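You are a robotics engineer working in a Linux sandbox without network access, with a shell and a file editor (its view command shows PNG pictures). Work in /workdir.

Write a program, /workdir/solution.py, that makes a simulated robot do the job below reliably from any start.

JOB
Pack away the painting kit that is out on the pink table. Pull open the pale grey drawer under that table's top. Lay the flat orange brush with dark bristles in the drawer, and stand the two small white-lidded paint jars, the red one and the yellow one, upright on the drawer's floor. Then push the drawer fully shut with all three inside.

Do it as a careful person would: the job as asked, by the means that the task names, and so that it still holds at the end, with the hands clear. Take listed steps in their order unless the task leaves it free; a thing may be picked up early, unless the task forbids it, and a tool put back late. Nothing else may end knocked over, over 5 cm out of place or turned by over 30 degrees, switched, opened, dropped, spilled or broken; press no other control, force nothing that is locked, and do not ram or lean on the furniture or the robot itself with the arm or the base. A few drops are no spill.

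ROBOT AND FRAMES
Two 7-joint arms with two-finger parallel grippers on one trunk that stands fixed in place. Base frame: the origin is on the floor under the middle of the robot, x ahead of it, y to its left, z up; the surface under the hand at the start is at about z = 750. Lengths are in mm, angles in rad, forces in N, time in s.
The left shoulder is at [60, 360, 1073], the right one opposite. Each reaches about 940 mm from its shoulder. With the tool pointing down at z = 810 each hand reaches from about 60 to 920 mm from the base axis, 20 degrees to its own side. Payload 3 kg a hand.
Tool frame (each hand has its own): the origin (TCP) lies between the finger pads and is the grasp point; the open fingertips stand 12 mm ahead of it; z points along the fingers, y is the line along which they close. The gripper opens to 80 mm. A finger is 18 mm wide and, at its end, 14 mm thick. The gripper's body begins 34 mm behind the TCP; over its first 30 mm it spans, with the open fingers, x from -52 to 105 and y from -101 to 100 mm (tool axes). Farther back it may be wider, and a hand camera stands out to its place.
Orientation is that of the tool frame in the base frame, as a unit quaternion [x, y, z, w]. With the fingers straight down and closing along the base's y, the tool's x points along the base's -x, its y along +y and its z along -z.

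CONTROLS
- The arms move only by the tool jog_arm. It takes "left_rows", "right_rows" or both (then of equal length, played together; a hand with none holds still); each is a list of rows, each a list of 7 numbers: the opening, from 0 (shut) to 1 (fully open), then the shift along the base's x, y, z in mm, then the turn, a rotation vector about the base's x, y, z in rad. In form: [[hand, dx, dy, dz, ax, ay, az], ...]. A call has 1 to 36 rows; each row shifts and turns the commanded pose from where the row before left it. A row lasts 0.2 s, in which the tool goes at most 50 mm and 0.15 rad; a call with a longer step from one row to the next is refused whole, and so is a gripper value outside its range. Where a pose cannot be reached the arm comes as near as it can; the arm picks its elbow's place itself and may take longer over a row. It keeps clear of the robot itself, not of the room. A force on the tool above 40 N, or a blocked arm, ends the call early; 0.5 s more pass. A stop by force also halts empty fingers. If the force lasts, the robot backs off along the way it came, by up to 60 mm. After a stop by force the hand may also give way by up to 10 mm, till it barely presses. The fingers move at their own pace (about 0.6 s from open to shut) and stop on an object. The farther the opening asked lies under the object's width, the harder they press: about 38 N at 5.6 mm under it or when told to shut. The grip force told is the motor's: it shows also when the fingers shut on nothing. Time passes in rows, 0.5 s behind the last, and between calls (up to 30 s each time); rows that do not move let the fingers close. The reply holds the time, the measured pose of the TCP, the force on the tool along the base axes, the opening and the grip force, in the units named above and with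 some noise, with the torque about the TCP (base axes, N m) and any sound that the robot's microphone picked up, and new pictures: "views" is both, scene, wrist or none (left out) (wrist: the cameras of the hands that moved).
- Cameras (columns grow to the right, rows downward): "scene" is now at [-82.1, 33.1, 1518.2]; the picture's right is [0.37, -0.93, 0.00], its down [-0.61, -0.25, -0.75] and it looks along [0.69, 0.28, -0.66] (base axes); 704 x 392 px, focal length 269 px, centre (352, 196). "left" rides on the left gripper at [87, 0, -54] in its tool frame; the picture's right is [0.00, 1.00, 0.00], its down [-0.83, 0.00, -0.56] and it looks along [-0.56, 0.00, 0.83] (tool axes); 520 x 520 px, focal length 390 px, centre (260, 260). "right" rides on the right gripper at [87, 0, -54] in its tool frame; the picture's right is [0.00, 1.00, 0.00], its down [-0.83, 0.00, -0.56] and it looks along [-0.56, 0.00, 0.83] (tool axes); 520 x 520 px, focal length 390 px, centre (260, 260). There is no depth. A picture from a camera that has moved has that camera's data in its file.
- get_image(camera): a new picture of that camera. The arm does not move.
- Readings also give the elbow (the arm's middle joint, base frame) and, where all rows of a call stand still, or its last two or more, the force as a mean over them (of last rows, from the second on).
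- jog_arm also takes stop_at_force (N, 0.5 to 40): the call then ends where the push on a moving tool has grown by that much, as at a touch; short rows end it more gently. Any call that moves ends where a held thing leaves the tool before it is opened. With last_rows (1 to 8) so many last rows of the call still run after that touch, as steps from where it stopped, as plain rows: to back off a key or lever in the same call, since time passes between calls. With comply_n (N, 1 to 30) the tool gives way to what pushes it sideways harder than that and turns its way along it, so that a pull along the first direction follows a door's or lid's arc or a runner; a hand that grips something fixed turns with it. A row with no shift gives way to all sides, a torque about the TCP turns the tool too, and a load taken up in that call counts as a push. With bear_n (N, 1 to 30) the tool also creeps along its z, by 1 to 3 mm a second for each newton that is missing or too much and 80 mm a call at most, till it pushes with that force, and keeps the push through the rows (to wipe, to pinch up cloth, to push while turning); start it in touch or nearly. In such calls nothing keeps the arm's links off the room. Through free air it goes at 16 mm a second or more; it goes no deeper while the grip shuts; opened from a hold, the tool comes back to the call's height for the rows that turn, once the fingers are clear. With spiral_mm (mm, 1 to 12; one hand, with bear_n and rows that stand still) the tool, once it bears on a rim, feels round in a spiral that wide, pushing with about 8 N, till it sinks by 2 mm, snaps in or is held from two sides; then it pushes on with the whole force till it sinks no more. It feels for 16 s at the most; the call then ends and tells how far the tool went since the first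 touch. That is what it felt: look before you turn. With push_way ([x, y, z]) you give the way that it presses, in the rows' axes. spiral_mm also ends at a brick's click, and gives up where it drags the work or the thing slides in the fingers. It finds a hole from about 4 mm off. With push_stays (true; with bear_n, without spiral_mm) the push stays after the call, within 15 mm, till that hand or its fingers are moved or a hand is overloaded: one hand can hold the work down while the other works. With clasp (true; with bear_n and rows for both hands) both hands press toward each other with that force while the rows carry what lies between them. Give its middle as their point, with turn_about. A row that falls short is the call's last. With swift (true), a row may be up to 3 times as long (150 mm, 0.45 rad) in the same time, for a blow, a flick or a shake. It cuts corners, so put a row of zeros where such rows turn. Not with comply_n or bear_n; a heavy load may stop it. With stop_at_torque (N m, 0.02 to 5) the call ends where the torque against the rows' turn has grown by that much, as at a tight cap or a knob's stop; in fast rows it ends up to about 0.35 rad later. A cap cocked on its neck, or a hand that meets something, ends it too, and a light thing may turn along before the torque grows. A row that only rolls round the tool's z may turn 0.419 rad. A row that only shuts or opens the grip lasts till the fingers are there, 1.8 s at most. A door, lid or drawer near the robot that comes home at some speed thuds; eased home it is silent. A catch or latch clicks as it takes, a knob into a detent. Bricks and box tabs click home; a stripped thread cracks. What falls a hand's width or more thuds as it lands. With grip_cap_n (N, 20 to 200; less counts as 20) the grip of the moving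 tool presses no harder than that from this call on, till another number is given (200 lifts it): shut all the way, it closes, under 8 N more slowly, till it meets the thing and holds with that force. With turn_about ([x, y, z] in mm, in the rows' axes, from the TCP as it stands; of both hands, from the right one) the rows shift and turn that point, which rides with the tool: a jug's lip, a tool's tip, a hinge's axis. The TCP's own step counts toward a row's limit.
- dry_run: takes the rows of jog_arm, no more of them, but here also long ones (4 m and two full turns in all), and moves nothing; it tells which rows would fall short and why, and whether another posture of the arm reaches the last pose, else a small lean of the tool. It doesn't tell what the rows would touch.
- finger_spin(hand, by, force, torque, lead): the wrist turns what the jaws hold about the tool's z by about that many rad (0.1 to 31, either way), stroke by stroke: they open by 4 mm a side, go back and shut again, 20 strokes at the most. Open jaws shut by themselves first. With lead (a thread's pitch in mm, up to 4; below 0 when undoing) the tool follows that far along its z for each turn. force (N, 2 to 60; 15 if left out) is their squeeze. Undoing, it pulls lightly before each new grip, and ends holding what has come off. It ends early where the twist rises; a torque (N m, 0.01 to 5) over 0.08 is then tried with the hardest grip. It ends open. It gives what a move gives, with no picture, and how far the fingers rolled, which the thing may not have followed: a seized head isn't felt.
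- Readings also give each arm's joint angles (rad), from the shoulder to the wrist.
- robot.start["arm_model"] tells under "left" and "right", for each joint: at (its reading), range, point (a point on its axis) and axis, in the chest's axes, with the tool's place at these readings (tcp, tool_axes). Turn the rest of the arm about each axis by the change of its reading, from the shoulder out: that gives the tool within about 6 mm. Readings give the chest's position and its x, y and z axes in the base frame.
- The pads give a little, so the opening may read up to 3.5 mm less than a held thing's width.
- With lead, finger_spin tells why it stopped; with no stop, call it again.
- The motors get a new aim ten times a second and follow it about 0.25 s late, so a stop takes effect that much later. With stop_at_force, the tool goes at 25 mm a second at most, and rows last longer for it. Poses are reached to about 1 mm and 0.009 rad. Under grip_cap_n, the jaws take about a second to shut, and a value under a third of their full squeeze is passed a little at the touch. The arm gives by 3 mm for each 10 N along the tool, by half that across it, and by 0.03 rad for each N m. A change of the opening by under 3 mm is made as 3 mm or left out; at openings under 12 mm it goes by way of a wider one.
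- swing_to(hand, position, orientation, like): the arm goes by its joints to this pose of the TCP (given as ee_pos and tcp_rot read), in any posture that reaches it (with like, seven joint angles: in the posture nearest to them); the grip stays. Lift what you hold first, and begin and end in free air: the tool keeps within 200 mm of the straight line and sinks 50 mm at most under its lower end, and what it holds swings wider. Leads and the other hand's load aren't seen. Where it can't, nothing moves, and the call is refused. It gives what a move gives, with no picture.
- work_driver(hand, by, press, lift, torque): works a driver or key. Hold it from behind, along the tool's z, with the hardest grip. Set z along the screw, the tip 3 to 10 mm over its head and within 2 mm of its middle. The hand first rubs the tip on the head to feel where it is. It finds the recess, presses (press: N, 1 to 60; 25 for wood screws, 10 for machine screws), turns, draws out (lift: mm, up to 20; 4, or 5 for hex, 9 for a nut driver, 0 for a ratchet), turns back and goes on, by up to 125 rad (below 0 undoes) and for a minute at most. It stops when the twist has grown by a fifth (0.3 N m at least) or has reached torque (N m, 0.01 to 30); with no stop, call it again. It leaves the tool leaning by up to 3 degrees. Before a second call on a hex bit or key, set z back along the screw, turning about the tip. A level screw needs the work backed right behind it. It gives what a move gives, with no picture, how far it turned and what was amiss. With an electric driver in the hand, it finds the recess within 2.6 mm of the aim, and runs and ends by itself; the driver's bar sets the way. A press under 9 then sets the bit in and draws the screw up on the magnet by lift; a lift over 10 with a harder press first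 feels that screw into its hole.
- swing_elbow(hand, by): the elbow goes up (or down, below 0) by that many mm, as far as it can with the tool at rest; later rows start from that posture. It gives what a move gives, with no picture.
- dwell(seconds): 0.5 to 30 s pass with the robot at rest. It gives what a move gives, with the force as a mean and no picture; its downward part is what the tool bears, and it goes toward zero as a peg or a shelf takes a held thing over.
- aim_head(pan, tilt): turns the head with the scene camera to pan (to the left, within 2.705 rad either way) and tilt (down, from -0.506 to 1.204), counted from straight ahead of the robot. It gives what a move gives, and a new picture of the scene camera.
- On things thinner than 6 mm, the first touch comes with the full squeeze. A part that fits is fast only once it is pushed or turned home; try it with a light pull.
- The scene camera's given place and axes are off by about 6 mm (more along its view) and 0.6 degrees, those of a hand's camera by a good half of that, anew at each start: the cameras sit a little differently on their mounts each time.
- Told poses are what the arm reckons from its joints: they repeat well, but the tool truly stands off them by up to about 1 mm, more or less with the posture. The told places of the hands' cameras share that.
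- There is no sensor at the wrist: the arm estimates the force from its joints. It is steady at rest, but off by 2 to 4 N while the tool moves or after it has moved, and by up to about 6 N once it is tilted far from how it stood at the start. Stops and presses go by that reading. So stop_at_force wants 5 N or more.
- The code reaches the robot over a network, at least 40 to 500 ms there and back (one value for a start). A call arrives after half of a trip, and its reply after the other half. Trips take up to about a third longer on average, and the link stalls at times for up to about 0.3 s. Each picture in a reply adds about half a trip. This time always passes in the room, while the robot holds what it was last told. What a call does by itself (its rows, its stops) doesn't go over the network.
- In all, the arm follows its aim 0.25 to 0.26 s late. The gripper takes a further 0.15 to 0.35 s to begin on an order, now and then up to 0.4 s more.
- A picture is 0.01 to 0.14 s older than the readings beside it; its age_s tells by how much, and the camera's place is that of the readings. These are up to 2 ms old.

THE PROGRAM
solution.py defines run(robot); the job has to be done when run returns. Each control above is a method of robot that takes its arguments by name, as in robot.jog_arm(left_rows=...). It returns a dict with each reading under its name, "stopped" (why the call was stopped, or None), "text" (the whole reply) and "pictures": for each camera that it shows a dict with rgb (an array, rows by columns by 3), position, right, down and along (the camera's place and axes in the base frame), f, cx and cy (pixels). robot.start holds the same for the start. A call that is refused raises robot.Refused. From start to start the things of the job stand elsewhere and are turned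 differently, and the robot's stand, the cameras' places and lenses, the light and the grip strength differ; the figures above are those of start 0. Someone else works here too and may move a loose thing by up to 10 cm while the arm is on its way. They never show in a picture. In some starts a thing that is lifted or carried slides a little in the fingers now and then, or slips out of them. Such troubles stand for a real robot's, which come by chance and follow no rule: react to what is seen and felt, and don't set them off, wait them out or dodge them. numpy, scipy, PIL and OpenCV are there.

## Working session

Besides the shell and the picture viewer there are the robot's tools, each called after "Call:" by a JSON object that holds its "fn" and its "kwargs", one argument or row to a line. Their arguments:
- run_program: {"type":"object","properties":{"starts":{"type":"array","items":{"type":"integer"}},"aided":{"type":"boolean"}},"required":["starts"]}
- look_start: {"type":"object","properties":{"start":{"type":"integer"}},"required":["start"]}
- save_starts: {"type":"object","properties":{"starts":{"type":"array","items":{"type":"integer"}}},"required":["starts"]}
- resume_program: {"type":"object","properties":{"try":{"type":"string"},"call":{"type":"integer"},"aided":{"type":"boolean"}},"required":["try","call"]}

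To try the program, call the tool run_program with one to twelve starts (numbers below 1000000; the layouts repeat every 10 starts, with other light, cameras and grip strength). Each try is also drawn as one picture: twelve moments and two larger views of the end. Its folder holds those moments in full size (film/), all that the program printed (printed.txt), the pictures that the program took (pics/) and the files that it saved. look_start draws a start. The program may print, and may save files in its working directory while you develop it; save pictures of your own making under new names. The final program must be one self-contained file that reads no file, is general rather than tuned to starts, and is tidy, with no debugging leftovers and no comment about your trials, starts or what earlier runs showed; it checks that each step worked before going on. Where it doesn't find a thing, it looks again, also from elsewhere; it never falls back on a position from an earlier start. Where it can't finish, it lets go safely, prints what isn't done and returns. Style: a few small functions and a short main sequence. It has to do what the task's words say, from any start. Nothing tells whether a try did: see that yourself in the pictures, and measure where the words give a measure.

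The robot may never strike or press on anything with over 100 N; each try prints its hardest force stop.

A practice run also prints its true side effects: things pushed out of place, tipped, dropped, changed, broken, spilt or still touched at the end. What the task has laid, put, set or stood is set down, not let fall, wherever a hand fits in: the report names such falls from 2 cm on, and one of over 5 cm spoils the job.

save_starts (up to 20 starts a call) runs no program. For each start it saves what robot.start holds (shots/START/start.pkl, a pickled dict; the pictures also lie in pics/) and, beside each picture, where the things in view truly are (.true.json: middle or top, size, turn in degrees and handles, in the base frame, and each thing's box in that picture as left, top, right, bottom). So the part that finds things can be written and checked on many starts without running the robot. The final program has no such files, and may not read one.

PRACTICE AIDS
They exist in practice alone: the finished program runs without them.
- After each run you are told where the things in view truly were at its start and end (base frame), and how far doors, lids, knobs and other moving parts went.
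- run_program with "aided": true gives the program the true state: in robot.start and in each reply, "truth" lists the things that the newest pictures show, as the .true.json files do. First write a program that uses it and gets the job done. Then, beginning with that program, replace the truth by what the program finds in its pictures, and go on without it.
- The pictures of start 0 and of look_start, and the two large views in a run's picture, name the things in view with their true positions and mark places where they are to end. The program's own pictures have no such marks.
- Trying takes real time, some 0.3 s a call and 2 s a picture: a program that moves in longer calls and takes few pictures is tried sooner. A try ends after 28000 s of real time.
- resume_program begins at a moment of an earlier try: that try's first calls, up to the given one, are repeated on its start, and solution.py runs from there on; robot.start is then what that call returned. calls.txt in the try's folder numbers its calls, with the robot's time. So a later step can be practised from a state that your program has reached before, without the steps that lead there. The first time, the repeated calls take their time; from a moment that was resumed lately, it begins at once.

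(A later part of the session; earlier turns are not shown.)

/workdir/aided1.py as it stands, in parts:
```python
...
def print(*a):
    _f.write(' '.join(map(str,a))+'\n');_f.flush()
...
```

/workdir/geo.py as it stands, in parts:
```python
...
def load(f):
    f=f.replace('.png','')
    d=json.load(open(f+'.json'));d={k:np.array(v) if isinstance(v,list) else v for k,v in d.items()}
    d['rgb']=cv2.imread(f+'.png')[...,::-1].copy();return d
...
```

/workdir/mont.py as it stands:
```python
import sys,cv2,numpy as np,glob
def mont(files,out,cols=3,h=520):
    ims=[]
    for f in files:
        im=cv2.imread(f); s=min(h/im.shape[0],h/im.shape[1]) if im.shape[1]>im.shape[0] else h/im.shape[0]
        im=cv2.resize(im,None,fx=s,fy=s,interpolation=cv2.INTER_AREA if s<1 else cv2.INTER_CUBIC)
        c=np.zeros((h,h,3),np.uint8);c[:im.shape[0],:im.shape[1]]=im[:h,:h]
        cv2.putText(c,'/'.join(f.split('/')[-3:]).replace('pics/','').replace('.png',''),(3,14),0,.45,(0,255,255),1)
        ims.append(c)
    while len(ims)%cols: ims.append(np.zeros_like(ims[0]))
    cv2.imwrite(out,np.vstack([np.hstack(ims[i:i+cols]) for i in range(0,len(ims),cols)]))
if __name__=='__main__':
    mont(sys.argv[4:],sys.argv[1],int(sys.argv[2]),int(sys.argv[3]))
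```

Call:
{"fn": "run_program", "kwargs": {
  "starts": [1,2,4,5,7,8,9,10,12,16],
  "aided": true
}}

```text
start 1: the program ran to its end; ended at 226 s after 142 calls; force stops 0; side effects: none; picture: runs/007_start1/film.png
truly, at the start (base frame, mm): pink table drawer middle [727.0, 187.0, 675.0], slid to 0.0 (shut 0.0, open 210.0); orange flat brush middle [686.0, 143.0, 753.0], turned -126.0 degrees; red paint jar middle [830.0, -70.0, 768.0], turned -90.0 degrees; yellow paint jar middle [810.0, 80.0, 768.0], turned -90.0 degrees; candle tin middle [559.0, 438.0, 763.0], turned -90.0 degrees; tweezers leaf middle [605.0, 400.0, 755.0], turned to -0.0 degrees (shut 6.0, open 0.0); steel tweezers middle [618.0, 392.0, 754.0], turned 1.0 degrees; candle tin middle [637.0, 439.0, 763.0], turned -90.0 degrees; candle tin middle [572.0, 500.0, 763.0], turned -90.0 degrees; curled wax shaving middle [653.0, 367.0, 751.0], turned -67.0 degrees; curled wax shaving middle [659.0, 376.0, 751.0], turned -42.0 degrees; candle tin middle [639.0, 500.0, 763.0], turned -90.0 degrees; curled wax shaving middle [666.0, 367.0, 751.0], turned 55.0 degrees; curled wax shaving middle [678.0, 415.0, 751.0], turned 53.0 degrees; curled wax shaving middle [677.0, 379.0, 751.0], turned -2.0 degrees; curled wax shaving middle [679.0, 368.0, 751.0], turned 81.0 degrees
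truly, at the end (base frame, mm): pink table drawer middle [727.0, 187.0, 675.0], slid to -0.0 (shut 0.0, open 210.0); orange flat brush middle [680.0, 190.0, 667.0], turned 135.0 degrees; red paint jar middle [705.0, 231.0, 682.0], turned -110.0 degrees; yellow paint jar middle [634.0, 147.0, 682.0], turned -70.0 degrees; yellow paint jar lid middle [634.0, 147.0, 698.0], turned -70.0 degrees; steel tweezers middle [618.0, 392.0, 754.0], turned 1.0 degrees; curled wax shaving middle [653.0, 367.0, 751.0], turned -67.0 degrees; candle tin middle [559.0, 438.0, 763.0], turned -90.0 degrees; curled wax shaving middle [666.0, 367.0, 751.0], turned 55.0 degrees; curled wax shaving middle [659.0, 376.0, 751.0], turned -42.0 degrees; red paint jar lid middle [705.0, 231.0, 698.0], turned -110.0 degrees; curled wax shaving middle [679.0, 368.0, 751.0], turned 81.0 degrees; curled wax shaving middle [677.0, 379.0, 751.0], turned -2.0 degrees; curled wax shaving middle [688.0, 368.0, 751.0], turned 105.0 degrees; curled wax shaving middle [705.0, 367.0, 751.0], turned 0.0 degrees; candle tin middle [555.0, 561.0, 763.0], turned -90.0 degrees
truly, parts that move: pink table drawer slides from 0 (shut) to 210 (open) mm: 0 at the start, 0 to 210 on the way, -0 at the end; tweezers leaf turns from 6 (shut) to 0 (open) degrees: -0 at the start, -0 to -0 on the way, -0 at the end; clear craft case lid turns from 0 (shut) to 170 (open) degrees: -0 at the start, -0 to -0 on the way, -0 at the end; lower organiser drawer slides from 0 (shut) to 62 (open) mm: 0 at the start, 0 to 0 on the way, 0 at the end; upper organiser drawer slides from 0 (shut) to 62 (open) mm: 0 at the start, 0 to 0 on the way, 0 at the end; bright pink case lid turns from 0 (shut) to 170 (open) degrees: 0 at the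 start, 0 to 0 on the way, 0 at the end; pale pink case lid turns from 0 (shut) to 170 (open) degrees: 0 at the start, 0 to 0 on the way, 0 at the end

start 2: the program ran to its end; ended at 153 s after 102 calls; force stops 0; side effects: none; picture: runs/007_start2/film.png
truly, at the start (base frame, mm): pink table drawer middle [682.0, -346.0, 675.0], slid to 0.0 (shut 0.0, open 210.0); orange flat brush middle [438.0, -494.0, 753.0], turned -165.0 degrees; red paint jar middle [573.0, -601.0, 768.0], turned -135.0 degrees; yellow paint jar middle [665.0, -481.0, 768.0], turned -135.0 degrees; candle tin middle [740.0, -50.0, 763.0], turned -135.0 degrees; red paint jar lid middle [573.0, -601.0, 784.0], turned -135.0 degrees; steel tweezers middle [750.0, -125.0, 754.0], turned -44.0 degrees; tweezers leaf middle [746.0, -109.0, 755.0], turned to -0.0 degrees (shut 6.0, open 0.0); candle tin middle [793.0, -16.0, 763.0], turned -135.0 degrees; yellow paint jar lid middle [665.0, -481.0, 784.0], turned -135.0 degrees; candle tin middle [796.0, -105.0, 763.0], turned -135.0 degrees; candle tin middle [824.0, 40.0, 763.0], turned -135.0 degrees; curled wax shaving middle [757.0, -167.0, 751.0], turned -112.0 degrees; boxed eraser middle [460.0, -686.0, 762.0], turned -135.0 degrees; curled wax shaving middle [768.0, -164.0, 751.0], turned -87.0 degrees; curled wax shaving middle [766.0, -176.0, 751.0], turned 10.0 degrees
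truly, at the end (base frame, mm): pink table drawer middle [682.0, -346.0, 675.0], slid to -0.0 (shut 0.0, open 210.0); steel tweezers middle [750.0, -125.0, 754.0], turned -44.0 degrees; tweezers leaf middle [746.0, -109.0, 755.0], turned to -0.0 degrees (shut 6.0, open 0.0); curled wax shaving middle [757.0, -167.0, 751.0], turned -112.0 degrees; candle tin middle [740.0, -50.0, 763.0], turned -135.0 degrees; curled wax shaving middle [766.0, -176.0, 751.0], turned 10.0 degrees; curled wax shaving middle [768.0, -164.0, 751.0], turned -87.0 degrees; curled wax shaving middle [776.0, -185.0, 751.0], turned 36.0 degrees; curled wax shaving middle [782.0, -176.0, 751.0], turned -47.0 degrees; curled wax shaving middle [782.0, -191.0, 751.0], turned 60.0 degrees; curled wax shaving middle [793.0, -204.0, 751.0], turned -45.0 degrees; candle tin middle [796.0, -105.0, 763.0], turned -135.0 degrees; curled wax shaving middle [803.0, -214.0, 751.0], turned -7.0 degrees; curled wax shaving middle [808.0, -151.0, 751.0], turned 8.0 degrees; curled wax shaving middle [814.0, -197.0, 751.0], turned 0.0 degrees; curled wax shaving middle [814.0, -206.0, 751.0], turned 2.0 degrees
truly, parts that move: pink table drawer slides from 0 (shut) to 210 (open) mm: 0 at the start, 0 to 210 on the way, -0 at the end; tweezers leaf turns from 6 (shut) to 0 (open) degrees: -0 at the start, -0 to -0 on the way, -0 at the end; bright pink case lid turns from 0 (shut) to 170 (open) degrees: 0 at the start, 0 to 0 on the way, 0 at the end; clear craft case lid turns from 0 (shut) to 170 (open) degrees: -0 at the start, -0 to -0 on the way, -0 at the end; pale pink case lid turns from 0 (shut) to 170 (open) degrees: 0 at the start, 0 to 0 on the way, 0 at the end; upper organiser drawer slides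 from 0 (shut) to 62 (open) mm: 0 at the start, 0 to 0 on the way, 0 at the end; lower organiser drawer slides from 0 (shut) to 62 (open) mm: 0 at the start, 0 to 0 on the way, 0 at the end

start 4: the program ran to its end; ended at 211 s after 142 calls; force stops 0; side effects: none; picture: runs/007_start4/film.png
truly, at the start (base frame, mm): pink table drawer middle [727.0, 187.0, 675.0], slid to 0.0 (shut 0.0, open 210.0); orange flat brush middle [649.0, -229.0, 753.0], turned -42.0 degrees; red paint jar middle [830.0, -70.0, 768.0], turned -90.0 degrees; yellow paint jar middle [810.0, 80.0, 768.0], turned -90.0 degrees; boxed eraser middle [810.0, -210.0, 762.0], turned -90.0 degrees; candle tin middle [559.0, 438.0, 763.0], turned -90.0 degrees; steel tweezers middle [618.0, 392.0, 754.0], turned 1.0 degrees; tweezers leaf middle [605.0, 401.0, 755.0], turned to -0.0 degrees (shut 6.0, open 0.0); red paint jar lid middle [830.0, -70.0, 784.0], turned -90.0 degrees; curled wax shaving middle [653.0, 367.0, 751.0], turned -67.0 degrees; curled wax shaving middle [659.0, 377.0, 751.0], turned -42.0 degrees; candle tin middle [637.0, 439.0, 763.0], turned -90.0 degrees; curled wax shaving middle [666.0, 367.0, 751.0], turned 55.0 degrees; candle tin middle [572.0, 500.0, 763.0], turned -90.0 degrees; curled wax shaving middle [677.0, 379.0, 751.0], turned -2.0 degrees; curled wax shaving middle [678.0, 415.0, 751.0], turned 53.0 degrees
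truly, at the end (base frame, mm): pink table drawer middle [727.0, 187.0, 675.0], slid to -0.0 (shut 0.0, open 210.0); orange flat brush middle [687.0, 190.0, 667.0], turned 45.0 degrees; red paint jar middle [704.0, 142.0, 682.0], turned -110.0 degrees; yellow paint jar middle [635.0, 228.0, 682.0], turned -70.0 degrees; yellow paint jar lid middle [635.0, 228.0, 698.0], turned -70.0 degrees; steel tweezers middle [618.0, 392.0, 754.0], turned 1.0 degrees; tweezers leaf middle [605.0, 401.0, 755.0], turned to -0.0 degrees (shut 6.0, open 0.0); curled wax shaving middle [653.0, 367.0, 751.0], turned -67.0 degrees; candle tin middle [559.0, 438.0, 763.0], turned -90.0 degrees; curled wax shaving middle [666.0, 367.0, 751.0], turned 55.0 degrees; red paint jar lid middle [704.0, 142.0, 698.0], turned -110.0 degrees; curled wax shaving middle [659.0, 377.0, 751.0], turned -42.0 degrees; curled wax shaving middle [679.0, 368.0, 751.0], turned 81.0 degrees; curled wax shaving middle [677.0, 379.0, 751.0], turned -2.0 degrees; curled wax shaving middle [688.0, 368.0, 751.0], turned 105.0 degrees; curled wax shaving middle [705.0, 367.0, 751.0], turned 0.0 degrees
truly, parts that move: pink table drawer slides from 0 (shut) to 210 (open) mm: 0 at the start, 0 to 210 on the way, -0 at the end; tweezers leaf turns from 6 (shut) to 0 (open) degrees: -0 at the start, -0 to -0 on the way, -0 at the end; clear craft case lid turns from 0 (shut) to 170 (open) degrees: -0 at the start, -0 to -0 on the way, -0 at the end; bright pink case lid turns from 0 (shut) to 170 (open) degrees: 0 at the start, 0 to 0 on the way, 0 at the end; pale pink case lid turns from 0 (shut) to 170 (open) degrees: 0 at the start, 0 to 0 on the way, 0 at the end; lower organiser drawer slides from 0 (shut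) to 62 (open) mm: 0 at the start, 0 to 0 on the way, 0 at the end; upper organiser drawer slides from 0 (shut) to 62 (open) mm: 0 at the start, 0 to 0 on the way, 0 at the end

start 5: the program ran to its end; ended at 211 s after 142 calls; force stops 0; side effects: none; picture: runs/007_start5/film.png
truly, at the start (base frame, mm): pink table drawer middle [727.0, 187.0, 675.0], slid to 0.0 (shut 0.0, open 210.0); orange flat brush middle [681.0, -179.0, 753.0], turned 77.0 degrees; red paint jar middle [830.0, -70.0, 768.0], turned -90.0 degrees; yellow paint jar middle [810.0, 80.0, 768.0], turned -90.0 degrees; curled wax shaving middle [653.0, 367.0, 751.0], turned -67.0 degrees; curled wax shaving middle [666.0, 367.0, 751.0], turned 55.0 degrees; steel tweezers middle [618.0, 392.0, 754.0], turned 1.0 degrees; curled wax shaving middle [659.0, 376.0, 751.0], turned -42.0 degrees; curled wax shaving middle [679.0, 368.0, 751.0], turned 81.0 degrees; tweezers leaf middle [605.0, 400.0, 755.0], turned to -0.0 degrees (shut 6.0, open 0.0); curled wax shaving middle [688.0, 368.0, 751.0], turned 105.0 degrees; curled wax shaving middle [677.0, 379.0, 751.0], turned -2.0 degrees; curled wax shaving middle [705.0, 367.0, 751.0], turned 0.0 degrees; curled wax shaving middle [719.0, 366.0, 751.0], turned 38.0 degrees; candle tin middle [637.0, 439.0, 763.0], turned -90.0 degrees; curled wax shaving middle [715.0, 386.0, 751.0], turned 45.0 degrees
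truly, at the end (base frame, mm): pink table drawer middle [727.0, 187.0, 675.0], slid to -0.0 (shut 0.0, open 210.0); orange flat brush middle [685.0, 190.0, 667.0], turned 45.0 degrees; red paint jar middle [704.0, 142.0, 682.0], turned -110.0 degrees; yellow paint jar middle [635.0, 227.0, 682.0], turned -70.0 degrees; yellow paint jar lid middle [635.0, 227.0, 698.0], turned -70.0 degrees; steel tweezers middle [618.0, 392.0, 754.0], turned 1.0 degrees; tweezers leaf middle [605.0, 400.0, 755.0], turned to -0.0 degrees (shut 6.0, open 0.0); curled wax shaving middle [653.0, 367.0, 751.0], turned -67.0 degrees; candle tin middle [559.0, 438.0, 763.0], turned -90.0 degrees; curled wax shaving middle [666.0, 367.0, 751.0], turned 55.0 degrees; red paint jar lid middle [704.0, 142.0, 698.0], turned -110.0 degrees; curled wax shaving middle [659.0, 376.0, 751.0], turned -42.0 degrees; curled wax shaving middle [679.0, 368.0, 751.0], turned 81.0 degrees; curled wax shaving middle [677.0, 379.0, 751.0], turned -2.0 degrees; curled wax shaving middle [688.0, 368.0, 751.0], turned 105.0 degrees; curled wax shaving middle [705.0, 367.0, 751.0], turned 0.0 degrees
truly, parts that move: pink table drawer slides from 0 (shut) to 210 (open) mm: 0 at the start, 0 to 210 on the way, -0 at the end; tweezers leaf turns from 6 (shut) to 0 (open) degrees: -0 at the start, -0 to -0 on the way, -0 at the end; clear craft case lid turns from 0 (shut) to 170 (open) degrees: -0 at the start, -0 to -0 on the way, -0 at the end; bright pink case lid turns from 0 (shut) to 170 (open) degrees: 0 at the start, 0 to 0 on the way, 0 at the end; pale pink case lid turns from 0 (shut) to 170 (open) degrees: 0 at the start, 0 to 0 on the way, 0 at the end; upper organiser drawer slides from 0 (shut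) to 62 (open) mm: 0 at the start, 0 to 0 on the way, 0 at the end; lower organiser drawer slides from 0 (shut) to 62 (open) mm: 0 at the start, 0 to 0 on the way, 0 at the end

start 7: the program ran to its end; ended at 253 s after 142 calls; force stops 0; side effects: none; picture: runs/007_start7/film.png
truly, at the start (base frame, mm): pink table drawer middle [727.0, 137.0, 675.0], slid to 0.0 (shut 0.0, open 210.0); orange flat brush middle [698.0, -50.0, 753.0], turned -27.0 degrees; red paint jar middle [830.0, -120.0, 768.0], turned -90.0 degrees; yellow paint jar middle [810.0, 30.0, 768.0], turned -90.0 degrees; candle tin middle [559.0, 388.0, 763.0], turned -90.0 degrees; steel tweezers middle [618.0, 342.0, 754.0], turned 1.0 degrees; tweezers leaf middle [605.0, 350.0, 755.0], turned to -0.0 degrees (shut 6.0, open 0.0); candle tin middle [637.0, 389.0, 763.0], turned -90.0 degrees; curled wax shaving middle [653.0, 317.0, 751.0], turned -67.0 degrees; candle tin middle [572.0, 450.0, 763.0], turned -90.0 degrees; curled wax shaving middle [659.0, 326.0, 751.0], turned -42.0 degrees; red paint jar lid middle [830.0, -120.0, 784.0], turned -90.0 degrees; curled wax shaving middle [677.0, 329.0, 751.0], turned -2.0 degrees; boxed eraser middle [810.0, -260.0, 762.0], turned -90.0 degrees; curled wax shaving middle [678.0, 365.0, 751.0], turned 53.0 degrees; candle tin middle [639.0, 450.0, 763.0], turned -90.0 degrees
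truly, at the end (base frame, mm): pink table drawer middle [727.0, 137.0, 675.0], slid to -0.0 (shut 0.0, open 210.0); orange flat brush middle [685.0, 139.0, 667.0], turned 45.0 degrees; red paint jar middle [706.0, 92.0, 682.0], turned -108.0 degrees; yellow paint jar middle [636.0, 177.0, 682.0], turned -67.0 degrees; yellow paint jar lid middle [636.0, 177.0, 698.0], turned -67.0 degrees; steel tweezers middle [618.0, 342.0, 754.0], turned 1.0 degrees; tweezers leaf middle [605.0, 350.0, 755.0], turned to -0.0 degrees (shut 6.0, open 0.0); curled wax shaving middle [653.0, 317.0, 751.0], turned -67.0 degrees; candle tin middle [559.0, 388.0, 763.0], turned -90.0 degrees; curled wax shaving middle [666.0, 317.0, 751.0], turned 55.0 degrees; curled wax shaving middle [659.0, 326.0, 751.0], turned -42.0 degrees; red paint jar lid middle [706.0, 92.0, 698.0], turned -108.0 degrees; curled wax shaving middle [679.0, 318.0, 751.0], turned 81.0 degrees; curled wax shaving middle [677.0, 329.0, 751.0], turned -2.0 degrees; curled wax shaving middle [688.0, 318.0, 751.0], turned 105.0 degrees; candle tin middle [555.0, 511.0, 763.0], turned -90.0 degrees
truly, parts that move: pink table drawer slides from 0 (shut) to 210 (open) mm: 0 at the start, 0 to 210 on the way, -0 at the end; tweezers leaf turns from 6 (shut) to 0 (open) degrees: -0 at the start, -0 to -0 on the way, -0 at the end; clear craft case lid turns from 0 (shut) to 170 (open) degrees: -0 at the start, -0 to -0 on the way, -0 at the end; bright pink case lid turns from 0 (shut) to 170 (open) degrees: 0 at the start, 0 to 0 on the way, 0 at the end; pale pink case lid turns from 0 (shut) to 170 (open) degrees: 0 at the start, 0 to 0 on the way, 0 at the end; upper organiser drawer slides from 0 (shut) to 62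 (open) mm: 0 at the start, 0 to 0 on the way, 0 at the end; lower organiser drawer slides from 0 (shut) to 62 (open) mm: 0 at the start, 0 to 0 on the way, 0 at the end

start 8: the program ran to its end; ended at 137 s after 91 calls; force stops 0; side effects: jar h tipped; picture: runs/007_start8/film.png
truly, at the start (base frame, mm): pink table drawer middle [777.0, 137.0, 675.0], slid to 0.0 (shut 0.0, open 210.0); orange flat brush middle [763.0, -32.0, 753.0], turned 85.0 degrees; red paint jar middle [880.0, -120.0, 768.0], turned -90.0 degrees; yellow paint jar middle [860.0, 30.0, 768.0], turned -90.0 degrees; candle tin middle [609.0, 388.0, 763.0], turned -90.0 degrees; steel tweezers middle [668.0, 342.0, 754.0], turned 1.0 degrees; tweezers leaf middle [655.0, 350.0, 755.0], turned to -0.0 degrees (shut 6.0, open 0.0); candle tin middle [622.0, 450.0, 763.0], turned -90.0 degrees; candle tin middle [687.0, 389.0, 763.0], turned -90.0 degrees; curled wax shaving middle [703.0, 317.0, 751.0], turned -67.0 degrees; curled wax shaving middle [709.0, 326.0, 751.0], turned -42.0 degrees; curled wax shaving middle [716.0, 317.0, 751.0], turned 55.0 degrees; candle tin middle [689.0, 450.0, 763.0], turned -90.0 degrees; curled wax shaving middle [727.0, 329.0, 751.0], turned -2.0 degrees; candle tin middle [605.0, 511.0, 763.0], turned -90.0 degrees; curled wax shaving middle [728.0, 365.0, 751.0], turned 53.0 degrees
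truly, at the end (base frame, mm): pink table drawer middle [567.0, 137.0, 675.0], slid to 209.9 (shut 0.0, open 210.0); orange flat brush middle [525.0, 141.0, 667.0], turned 45.0 degrees; floor of the pink table drawer top [540.0, 137.0, 663.0], turned -90.0 degrees; red paint jar middle [757.0, -125.0, 767.0], turned -137.0 degrees; yellow paint jar middle [860.0, 30.0, 768.0], turned -90.0 degrees; red paint jar lid middle [748.0, -112.0, 768.0], turned -137.0 degrees; boxed eraser middle [860.0, -260.0, 762.0], turned -90.0 degrees; yellow paint jar lid middle [860.0, 30.0, 784.0], turned -90.0 degrees; clear display stand middle [1084.0, -124.0, 783.0], turned -90.0 degrees; candle tin middle [605.0, 511.0, 763.0], turned -90.0 degrees; candle tin middle [609.0, 572.0, 763.0], turned -90.0 degrees; clear craft case lid middle [1031.0, 91.0, 820.0], turned to -0.0 degrees (shut 0.0, open 170.0); candle tin middle [622.0, 450.0, 763.0], turned -90.0 degrees; bright pink case lid middle [1068.0, 46.0, 847.0], turned to 0.0 degrees (shut 0.0, open 170.0); toy chick middle [1112.0, -102.0, 847.0], turned -104.0 degrees; candle tin middle [609.0, 388.0, 763.0], turned -90.0 degrees
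truly, parts that move: pink table drawer slides from 0 (shut) to 210 (open) mm: 0 at the start, 0 to 210 on the way, 209.9 at the end; tweezers leaf turns from 6 (shut) to 0 (open) degrees: -0 at the start, -0 to -0 on the way, -0 at the end; hot plate dial turns from 0 (shut) to 243 (open) degrees: 0 at the start, 0 to 0 on the way, 0 at the end; clear craft case lid turns from 0 (shut) to 170 (open) degrees: -0 at the start, -0 to -0 on the way, -0 at the end; bright pink case lid turns from 0 (shut) to 170 (open) degrees: 0 at the start, 0 to 0 on the way, 0 at the end

start 9: the program ran to its end; ended at 213 s after 142 calls; force stops 0; side effects: none; picture: runs/007_start9/film.png
truly, at the start (base frame, mm): pink table drawer middle [727.0, 87.0, 675.0], slid to 0.0 (shut 0.0, open 210.0); orange flat brush middle [637.0, 72.0, 753.0], turned 146.0 degrees; red paint jar middle [830.0, -170.0, 768.0], turned -90.0 degrees; yellow paint jar middle [810.0, -20.0, 768.0], turned -90.0 degrees; candle tin middle [559.0, 338.0, 763.0], turned -90.0 degrees; steel tweezers middle [618.0, 292.0, 754.0], turned 1.0 degrees; tweezers leaf middle [605.0, 301.0, 755.0], turned to -0.0 degrees (shut 6.0, open 0.0); candle tin middle [572.0, 400.0, 763.0], turned -90.0 degrees; candle tin middle [637.0, 339.0, 763.0], turned -90.0 degrees; red paint jar lid middle [830.0, -170.0, 784.0], turned -90.0 degrees; curled wax shaving middle [653.0, 267.0, 751.0], turned -67.0 degrees; curled wax shaving middle [659.0, 277.0, 751.0], turned -42.0 degrees; boxed eraser middle [810.0, -310.0, 762.0], turned -90.0 degrees; curled wax shaving middle [666.0, 267.0, 751.0], turned 55.0 degrees; candle tin middle [555.0, 461.0, 763.0], turned -90.0 degrees; candle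 tin middle [639.0, 400.0, 763.0], turned -90.0 degrees
truly, at the end (base frame, mm): pink table drawer middle [727.0, 87.0, 675.0], slid to -0.0 (shut 0.0, open 210.0); orange flat brush middle [680.0, 90.0, 667.0], turned 135.0 degrees; steel tweezers middle [618.0, 292.0, 754.0], turned 1.0 degrees; tweezers leaf middle [605.0, 301.0, 755.0], turned to -0.0 degrees (shut 6.0, open 0.0); curled wax shaving middle [653.0, 267.0, 751.0], turned -67.0 degrees; candle tin middle [559.0, 338.0, 763.0], turned -90.0 degrees; curled wax shaving middle [666.0, 267.0, 751.0], turned 55.0 degrees; curled wax shaving middle [659.0, 277.0, 751.0], turned -42.0 degrees; curled wax shaving middle [679.0, 268.0, 751.0], turned 81.0 degrees; curled wax shaving middle [677.0, 279.0, 751.0], turned -2.0 degrees; curled wax shaving middle [688.0, 268.0, 751.0], turned 105.0 degrees; candle tin middle [555.0, 461.0, 763.0], turned -90.0 degrees; candle tin middle [559.0, 522.0, 763.0], turned -90.0 degrees; curled wax shaving middle [705.0, 267.0, 751.0], turned 0.0 degrees; candle tin middle [637.0, 339.0, 763.0], turned -90.0 degrees; curled wax shaving middle [719.0, 266.0, 751.0], turned 38.0 degrees
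truly, parts that move: pink table drawer slides from 0 (shut) to 210 (open) mm: 0 at the start, 0 to 210 on the way, -0 at the end; tweezers leaf turns from 6 (shut) to 0 (open) degrees: -0 at the start, -0 to -0 on the way, -0 at the end; hot plate dial turns from 0 (shut) to 243 (open) degrees: 0 at the start, 0 to 0 on the way, 0 at the end; upper organiser drawer slides from 0 (shut) to 62 (open) mm: 0 at the start, 0 to 0 on the way, 0 at the end; clear craft case lid turns from 0 (shut) to 170 (open) degrees: -0 at the start, -0 to -0 on the way, -0 at the end; lower organiser drawer slides from 0 (shut) to 62 (open) mm: 0 at the start, 0 to 0 on the way, 0 at the end; bright pink case lid turns from 0 (shut) to 170 (open) degrees: 0 at the start, 0 to 0 on the way, 0 at the end; pale pink case lid turns from 0 (shut) to 170 (open) degrees: 0 at the start, 0 to 0 on the way, 0 at the end

start 10: the program ran to its end; ended at 243 s after 141 calls; force stops 0; side effects: none; picture: runs/007_start10/film.png
truly, at the start (base frame, mm): pink table drawer middle [777.0, 137.0, 675.0], slid to 0.0 (shut 0.0, open 210.0); orange flat brush middle [780.0, 10.0, 753.0], turned -63.0 degrees; red paint jar middle [880.0, -120.0, 768.0], turned -90.0 degrees; yellow paint jar middle [860.0, 30.0, 768.0], turned -90.0 degrees; red paint jar lid middle [880.0, -120.0, 784.0], turned -90.0 degrees; boxed eraser middle [860.0, -260.0, 762.0], turned -90.0 degrees; yellow paint jar lid middle [860.0, 30.0, 784.0], turned -90.0 degrees; candle tin middle [609.0, 388.0, 763.0], turned -90.0 degrees; steel tweezers middle [668.0, 342.0, 754.0], turned 1.0 degrees; tweezers leaf middle [655.0, 351.0, 755.0], turned to -0.0 degrees (shut 6.0, open 0.0);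 curled wax shaving middle [703.0, 317.0, 751.0], turned -67.0 degrees; candle tin middle [622.0, 450.0, 763.0], turned -90.0 degrees; curled wax shaving middle [709.0, 327.0, 751.0], turned -42.0 degrees; candle tin middle [687.0, 389.0, 763.0], turned -90.0 degrees; curled wax shaving middle [727.0, 329.0, 751.0], turned -2.0 degrees; curled wax shaving middle [728.0, 365.0, 751.0], turned 53.0 degrees
truly, at the end (base frame, mm): pink table drawer middle [777.0, 137.0, 675.0], slid to -0.0 (shut 0.0, open 210.0); orange flat brush middle [734.0, 134.0, 667.0], turned -45.0 degrees; red paint jar middle [754.0, 182.0, 682.0], turned -107.0 degrees; yellow paint jar middle [683.0, 97.0, 682.0], turned -68.0 degrees; yellow paint jar lid middle [683.0, 97.0, 698.0], turned -68.0 degrees; steel tweezers middle [668.0, 342.0, 754.0], turned 1.0 degrees; curled wax shaving middle [703.0, 317.0, 751.0], turned -67.0 degrees; candle tin middle [609.0, 388.0, 763.0], turned -90.0 degrees; curled wax shaving middle [716.0, 317.0, 751.0], turned 55.0 degrees; curled wax shaving middle [709.0, 327.0, 751.0], turned -42.0 degrees; red paint jar lid middle [754.0, 182.0, 698.0], turned -107.0 degrees; curled wax shaving middle [729.0, 318.0, 751.0], turned 81.0 degrees; curled wax shaving middle [727.0, 329.0, 751.0], turned -2.0 degrees; curled wax shaving middle [738.0, 318.0, 751.0], turned 105.0 degrees; curled wax shaving middle [755.0, 317.0, 751.0], turned 0.0 degrees; candle tin middle [687.0, 389.0, 763.0], turned -90.0 degrees
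truly, parts that move: pink table drawer slides from 0 (shut) to 210 (open) mm: 0 at the start, 0 to 210 on the way, -0 at the end; tweezers leaf turns from 6 (shut) to 0 (open) degrees: -0 at the start, -0 to -0 on the way, -0 at the end; hot plate dial turns from 0 (shut) to 243 (open) degrees: 0 at the start, 0 to 0 on the way, 0 at the end; clear craft case lid turns from 0 (shut) to 170 (open) degrees: -0 at the start, -0 to -0 on the way, -0 at the end; bright pink case lid turns from 0 (shut) to 170 (open) degrees: 0 at the start, 0 to 0 on the way, 0 at the end; pale pink case lid turns from 0 (shut) to 170 (open) degrees: 0 at the start, 0 to 0 on the way, 0 at the end; upper organiser drawer slides from 0 (shut) to 62 (open) mm: 0 at the start, 0 to 0 on the way, 0 at the end; lower organiser drawer slides from 0 (shut) to 62 (open) mm: 0 at the start, 0 to 0 on the way, 0 at the end

start 12: the program ran to its end; ended at 150 s after 102 calls; force stops 0; side effects: none; picture: runs/007_start12/film.png
truly, at the start (base frame, mm): pink table drawer middle [682.0, -346.0, 675.0], slid to 0.0 (shut 0.0, open 210.0); orange flat brush middle [439.0, -494.0, 753.0], turned -165.0 degrees; red paint jar middle [573.0, -601.0, 768.0], turned -135.0 degrees; yellow paint jar middle [665.0, -481.0, 768.0], turned -135.0 degrees; candle tin middle [740.0, -50.0, 763.0], turned -135.0 degrees; steel tweezers middle [750.0, -124.0, 754.0], turned -44.0 degrees; tweezers leaf middle [746.0, -109.0, 755.0], turned to -0.0 degrees (shut 6.0, open 0.0); candle tin middle [793.0, -15.0, 763.0], turned -135.0 degrees; candle tin middle [796.0, -105.0, 763.0], turned -135.0 degrees; curled wax shaving middle [757.0, -167.0, 751.0], turned -112.0 degrees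; curled wax shaving middle [768.0, -164.0, 751.0], turned -87.0 degrees; curled wax shaving middle [766.0, -176.0, 751.0], turned 10.0 degrees; candle tin middle [824.0, 40.0, 763.0], turned -135.0 degrees; candle tin middle [841.0, -63.0, 763.0], turned -135.0 degrees; curled wax shaving middle [782.0, -176.0, 751.0], turned -47.0 degrees; curled wax shaving middle [776.0, -185.0, 751.0], turned 36.0 degrees
truly, at the end (base frame, mm): pink table drawer middle [682.0, -346.0, 675.0], slid to -0.0 (shut 0.0, open 210.0); steel tweezers middle [750.0, -124.0, 754.0], turned -44.0 degrees; tweezers leaf middle [746.0, -109.0, 755.0], turned to -0.0 degrees (shut 6.0, open 0.0); curled wax shaving middle [757.0, -167.0, 751.0], turned -112.0 degrees; candle tin middle [740.0, -50.0, 763.0], turned -135.0 degrees; curled wax shaving middle [766.0, -176.0, 751.0], turned 10.0 degrees; curled wax shaving middle [768.0, -164.0, 751.0], turned -87.0 degrees; curled wax shaving middle [776.0, -185.0, 751.0], turned 36.0 degrees; curled wax shaving middle [782.0, -176.0, 751.0], turned -47.0 degrees; curled wax shaving middle [782.0, -190.0, 751.0], turned 60.0 degrees; curled wax shaving middle [793.0, -203.0, 751.0], turned -45.0 degrees; candle tin middle [796.0, -105.0, 763.0], turned -135.0 degrees; curled wax shaving middle [803.0, -214.0, 751.0], turned -7.0 degrees; curled wax shaving middle [808.0, -150.0, 751.0], turned 8.0 degrees; curled wax shaving middle [814.0, -197.0, 751.0], turned 0.0 degrees; curled wax shaving middle [814.0, -205.0, 751.0], turned 2.0 degrees
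truly, parts that move: pink table drawer slides from 0 (shut) to 210 (open) mm: 0 at the start, 0 to 210 on the way, -0 at the end; tweezers leaf turns from 6 (shut) to 0 (open) degrees: -0 at the start, -0 to -0 on the way, -0 at the end; clear craft case lid turns from 0 (shut) to 170 (open) degrees: -0 at the start, -0 to -0 on the way, -0 at the end; bright pink case lid turns from 0 (shut) to 170 (open) degrees: 0 at the start, 0 to 0 on the way, 0 at the end; pale pink case lid turns from 0 (shut) to 170 (open) degrees: 0 at the start, 0 to 0 on the way, 0 at the end; upper organiser drawer slides from 0 (shut) to 62 (open) mm: 0 at the start, 0 to 0 on the way, 0 at the end; lower organiser drawer slides from 0 (shut) to 62 (open) mm: 0 at the start, 0 to 0 on the way, 0 at the end

start 16: the program ran to its end; ended at 152 s after 102 calls; force stops 0; side effects: none; picture: runs/007_start16/film.png
truly, at the start (base frame, mm): pink table drawer middle [646.0, -382.0, 675.0], slid to 0.0 (shut 0.0, open 210.0); orange flat brush middle [699.0, -484.0, 753.0], turned 123.0 degrees; red paint jar middle [537.0, -636.0, 768.0], turned -135.0 degrees; yellow paint jar middle [629.0, -516.0, 768.0], turned -135.0 degrees; red paint jar lid middle [537.0, -636.0, 784.0], turned -135.0 degrees; candle tin middle [705.0, -86.0, 763.0], turned -135.0 degrees; yellow paint jar lid middle [629.0, -516.0, 784.0], turned -135.0 degrees; steel tweezers middle [714.0, -160.0, 754.0], turned -44.0 degrees; tweezers leaf middle [711.0, -144.0, 755.0], turned to -0.0 degrees (shut 6.0, open 0.0); boxed eraser middle [424.0, -721.0, 762.0], turned -135.0 degrees; curled wax shaving middle [721.0, -202.0, 751.0], turned -112.0 degrees; candle tin middle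 [758.0, -51.0, 763.0], turned -135.0 degrees; candle tin middle [761.0, -140.0, 763.0], turned -135.0 degrees; curled wax shaving middle [732.0, -200.0, 751.0], turned -87.0 degrees; curled wax shaving middle [731.0, -211.0, 751.0], turned 10.0 degrees; curled wax shaving middle [740.0, -220.0, 751.0], turned 36.0 degrees
truly, at the end (base frame, mm): pink table drawer middle [646.0, -382.0, 675.0], slid to -0.0 (shut 0.0, open 210.0); steel tweezers middle [714.0, -160.0, 754.0], turned -44.0 degrees; tweezers leaf middle [711.0, -144.0, 755.0], turned to -0.0 degrees (shut 6.0, open 0.0); curled wax shaving middle [721.0, -202.0, 751.0], turned -112.0 degrees; candle tin middle [705.0, -86.0, 763.0], turned -135.0 degrees; curled wax shaving middle [731.0, -211.0, 751.0], turned 10.0 degrees; curled wax shaving middle [732.0, -200.0, 751.0], turned -87.0 degrees; curled wax shaving middle [740.0, -220.0, 751.0], turned 36.0 degrees; curled wax shaving middle [747.0, -211.0, 751.0], turned -47.0 degrees; curled wax shaving middle [747.0, -226.0, 751.0], turned 60.0 degrees; curled wax shaving middle [758.0, -239.0, 751.0], turned -45.0 degrees; candle tin middle [761.0, -140.0, 763.0], turned -135.0 degrees; curled wax shaving middle [767.0, -250.0, 751.0], turned -7.0 degrees; curled wax shaving middle [772.0, -186.0, 751.0], turned 8.0 degrees; curled wax shaving middle [778.0, -232.0, 751.0], turned 0.0 degrees; curled wax shaving middle [778.0, -241.0, 751.0], turned 2.0 degrees
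truly, parts that move: pink table drawer slides from 0 (shut) to 210 (open) mm: 0 at the start, 0 to 210 on the way, -0 at the end; tweezers leaf turns from 6 (shut) to 0 (open) degrees: -0 at the start, -0 to -0 on the way, -0 at the end; clear craft case lid turns from 0 (shut) to 170 (open) degrees: -0 at the start, -0 to -0 on the way, -0 at the end; bright pink case lid turns from 0 (shut) to 170 (open) degrees: 0 at the start, 0 to 0 on the way, 0 at the end; upper organiser drawer slides from 0 (shut) to 62 (open) mm: 0 at the start, 0 to 0 on the way, 0 at the end; pale pink case lid turns from 0 (shut) to 170 (open) degrees: 0 at the start, 0 to 0 on the way, 0 at the end; lower organiser drawer slides from 0 (shut) to 62 (open) mm: 0 at the start, 0 to 0 on the way, 0 at the end
```

```bash
cd /workdir
ls runs/007_start1; for d in runs/007_start*; do echo $d $(grep -vE "^t=" $d/trace.txt | cut -c1-110| sed -E 's/(\.[0-9])[0-9]+/\1/g' | tr '\n' ';'); done; grep -h -B3 SLIP runs/007_start8/trace.txt | cut -c1-140; for d in runs/007_start*; do grep -B1 -A3 depth $d/trace.txt | sed -n 4p | cut -c1-90; done; grep -h "sound\|thud\|click" runs/007*/trace.txt | cut -c1-250 | head
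```

```text
calls.txt
film
film.png
log.pkl
pics
printed.txt
solution.py
trace.txt
runs/007_start1 depth -3.9;hook -182.8;table touch 12.2;floor touch -73.7;jar touch 34.0;jar touch 34.2;jar touch 33.7;jar touch 35.3;home -9.2;
runs/007_start10 depth -4.2;hook -183.3;table touch 11.8;floor touch -73.8;jar touch 34.7;jar touch 35.2;jar touch 35.3;jar touch 36.1;home -10.2;
runs/007_start12 depth -3.3;hook -182.4;table touch 12.5;floor touch -72.7;jar touch 34.7;jar touch 35.2;home -8.3;
runs/007_start16 depth -4.2;hook -183.3;table touch 13.2;floor touch -72.6;jar touch 34.2;jar touch 35.0;home -10.1;
runs/007_start2 depth -3.8;hook -183.0;table touch 12.2;floor touch -72.7;jar touch 35.1;jar touch 35.2;home -9.8;
runs/007_start4 depth -4.3;hook -183.5;table touch 12.5;floor touch -72.2;jar touch 33.5;jar touch 35.0;jar touch 34.0;jar touch 35.0;home -9.7;
runs/007_start5 depth -3.6;hook -182.8;table touch 12.2;floor touch -73.3;jar touch 33.3;jar touch 35.7;jar touch 32.2;jar touch 34.8;home -9.2;
runs/007_start7 depth -4.0;hook -183.3;table touch 12.7;floor touch -73.1;jar touch 34.2;jar touch 35.2;jar touch 33.7;jar touch 34.7;home -8.0;
runs/007_start8 depth -3.9;hook -182.8;table touch 12.3;floor touch -73.5;jar touch 34.2;SLIP red paint jar stopped in row 4 (right hand): the held thing left the tool; the commanded pose is now the ;{'name': 'red paint jar', 'centre': [757.0, -125.0, 767.0], 'size': [32.0, 32.0, 37.0], 'yaw': -137.0, 'tilt':;LYING {'name': 'red paint jar', 'centre': [757.0, -125.0, 767.0], 'size': [32.0, 32.0, 37.0], 'yaw': -137.0, ';
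runs/007_start9 depth -4.0;hook -183.1;table touch 12.2;floor touch -72.7;jar touch 33.6;jar touch 34.2;jar touch 33.7;jar touch 34.7;home -9.8;
t=126.9 right p=[770.6, -152.3, 784.0] F=[-0.3, 0.2, 1.2] w=80.1 g=0.0 q=[0.25, 0.98, 0.04, 1.31, -0.05, 0.86, 0.02] stop=None []
t=128.8 right p=[770.6, -152.5, 784.0] F=[-0.4, 0.2, 1.2] w=34.2 g=32.7 q=[0.25, 0.98, 0.04, 1.31, -0.05, 0.85, 0.02] stop=None []
t=130.3 right p=[769.8, -152.4, 831.4] F=[-0.4, -0.8, 0.1] w=0.0 g=25.7 q=[0.25, 0.89, 0.05, 1.34, -0.05, 0.91, 0.02] stop=stopped in row 4 
SLIP red paint jar stopped in row 4 (right hand): the held thing left the tool; the commanded pose is now the measured one
t=30.1 right p=[484.5, 187.1, 710.0] F=[2.8, 1.7, -0.6] w=6.4 g=34.4 q=[1.5, 1.42, -0.39, 
t=35.6 right p=[534.5, 136.8, 709.6] F=[2.7, 5.7, 0.6] w=6.7 g=24.2 q=[1.29, 1.34, -0.25, 
t=30.6 right p=[511.7, -175.7, 709.3] F=[3.9, -4.8, -3.5] w=6.6 g=38.9 q=[0.66, 1.2, 0.19,
t=30.4 right p=[474.4, -210.8, 709.4] F=[3.8, -0.6, -3.3] w=6.6 g=31.6 q=[0.6, 1.18, 0.24,
t=29.7 right p=[511.3, -175.1, 709.6] F=[1.3, -1.4, -2.3] w=6.5 g=44.6 q=[0.73, 1.18, 0.12
t=28.8 right p=[484.8, 186.9, 710.3] F=[2.1, 1.8, 0.0] w=6.5 g=44.0 q=[1.36, 1.37, -0.2, 1
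t=32.1 right p=[485.7, 186.7, 709.8] F=[3.4, -3.2, 0.7] w=6.5 g=38.7 q=[1.38, 1.39, -0.23,
t=36.2 right p=[487.6, 137.4, 709.7] F=[2.7, -3.0, -5.6] w=6.6 g=23.2 q=[1.3, 1.31, -0.15,
t=31.2 right p=[534.2, 136.4, 709.5] F=[1.2, -0.4, -0.9] w=6.7 g=32.7 q=[1.29, 1.34, -0.25
t=29.4 right p=[486.4, 86.3, 709.6] F=[6.0, 0.9, -1.6] w=6.5 g=43.1 q=[1.21, 1.22, -0.08, 
```

```bash
cd /workdir; cat > logs.py <<'E'
import pickle,glob,numpy as np,cv2
def logs(pat):
    for f in sorted(glob.glob(f'/workdir/runs/{pat}/log.pkl')):
        yield f.split('/')[-2],pickle.load(open(f,'rb'))
def get(tr,name):
    for t in tr or []:
        if t['name']==name:return t
def sheet(items,out='/workdir/v/m.png',cols=5,h=300):
    ims=[]
    for lab,im in items:
        s=h/max(im.shape[:2]);im=cv2.resize(im,None,fx=s,fy=s,interpolation=cv2.INTER_AREA if s<1 else cv2.INTER_CUBIC)
        if im.ndim==2: im=np.dstack([im]*3)
        c=np.zeros((h,h,3),np.uint8);c[:im.shape[0],:im.shape[1]]=im[:h,:h,::-1];cv2.putText(c,lab,(3,13),0,.42,(0,255,255),1);ims.append(c)
    while len(ims)%cols: ims.append(np.zeros_like(ims[0]))
    cv2.imwrite(out,np.vstack([np.hstack(ims[i:i+cols]) for i in range(0,len(ims),cols)]))
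E
python3 -c "
from logs import *
for n,L in logs('00[67]*'):
    for name in ['orange flat brush','red paint jar','yellow paint jar','boxed eraser']:
        seq=[(e['tag'],get(e['truth'],name)) for e in L]
        seq=[(t,x) for t,x in seq if x]
        for (t0,a),(t1,b) in zip(seq,seq[1:]):
            if np.linalg.norm(np.subtract(a['centre'],b['centre']))>3 and not any(k in t1 for k in ['held','over','set','shut']): print(n,name,t0,a['centre'],t1,b['centre'])
        ti=[(t,x['tilt']) for t,x in seq if x['tilt']>1]
        if ti:print(n,name,ti)
it=[]
for n,L in logs('006_start[03]'):
    it+=[(n[4:]+e['tag'],e['pic']['rgb']) for e in L if e['tag'] in('jar_held','jar_set','brush_held','brush_set')]
sheet(it)
"; grep -B4 "jar touch 49" runs/006_start0/printed.txt | cut -c1-150
```

```text
006_start6 red paint jar [('jar_over', 85), ('scene', 85), ('refind', 85), ('jar', 85)]
007_start8 red paint jar [('jar_held', 86), ('jar_over', 87), ('scene', 87), ('refind', 87), ('jar', 87)]
t=164.6 left p=[859.6, 29.5, 831.6] F=[-0.8, 0.8, -0.3] w=37.1 g=38.0 q=[0.32, 1.18, 0.12, 0.99, -0.18, 0.47, -3.05] stop=None []
t=166.8 left p=[744.2, 78.4, 834.0] F=[1.3, 1.3, 0.6] w=37.1 g=38.3 q=[0.3, 0.77, 0.07, 1.78, -0.26, 0.09, -2.94] stop=None []
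t=168.1 left p=[745.1, 76.7, 799.1] F=[-1.0, 2.5, 12.4] w=37.1 g=38.4 q=[0.32, 0.85, 0.05, 1.73, -0.28, 0.04, -2.92] stop=None []
t=169.2 left p=[745.0, 76.7, 799.1] F=[0.0, 1.8, 2.7] w=37.1 g=37.4 q=[0.32, 0.85, 0.05, 1.74, -0.28, 0.04, -2.91] stop=stopped in row 3 (left hand): 
jar touch 49.10000000000002
```

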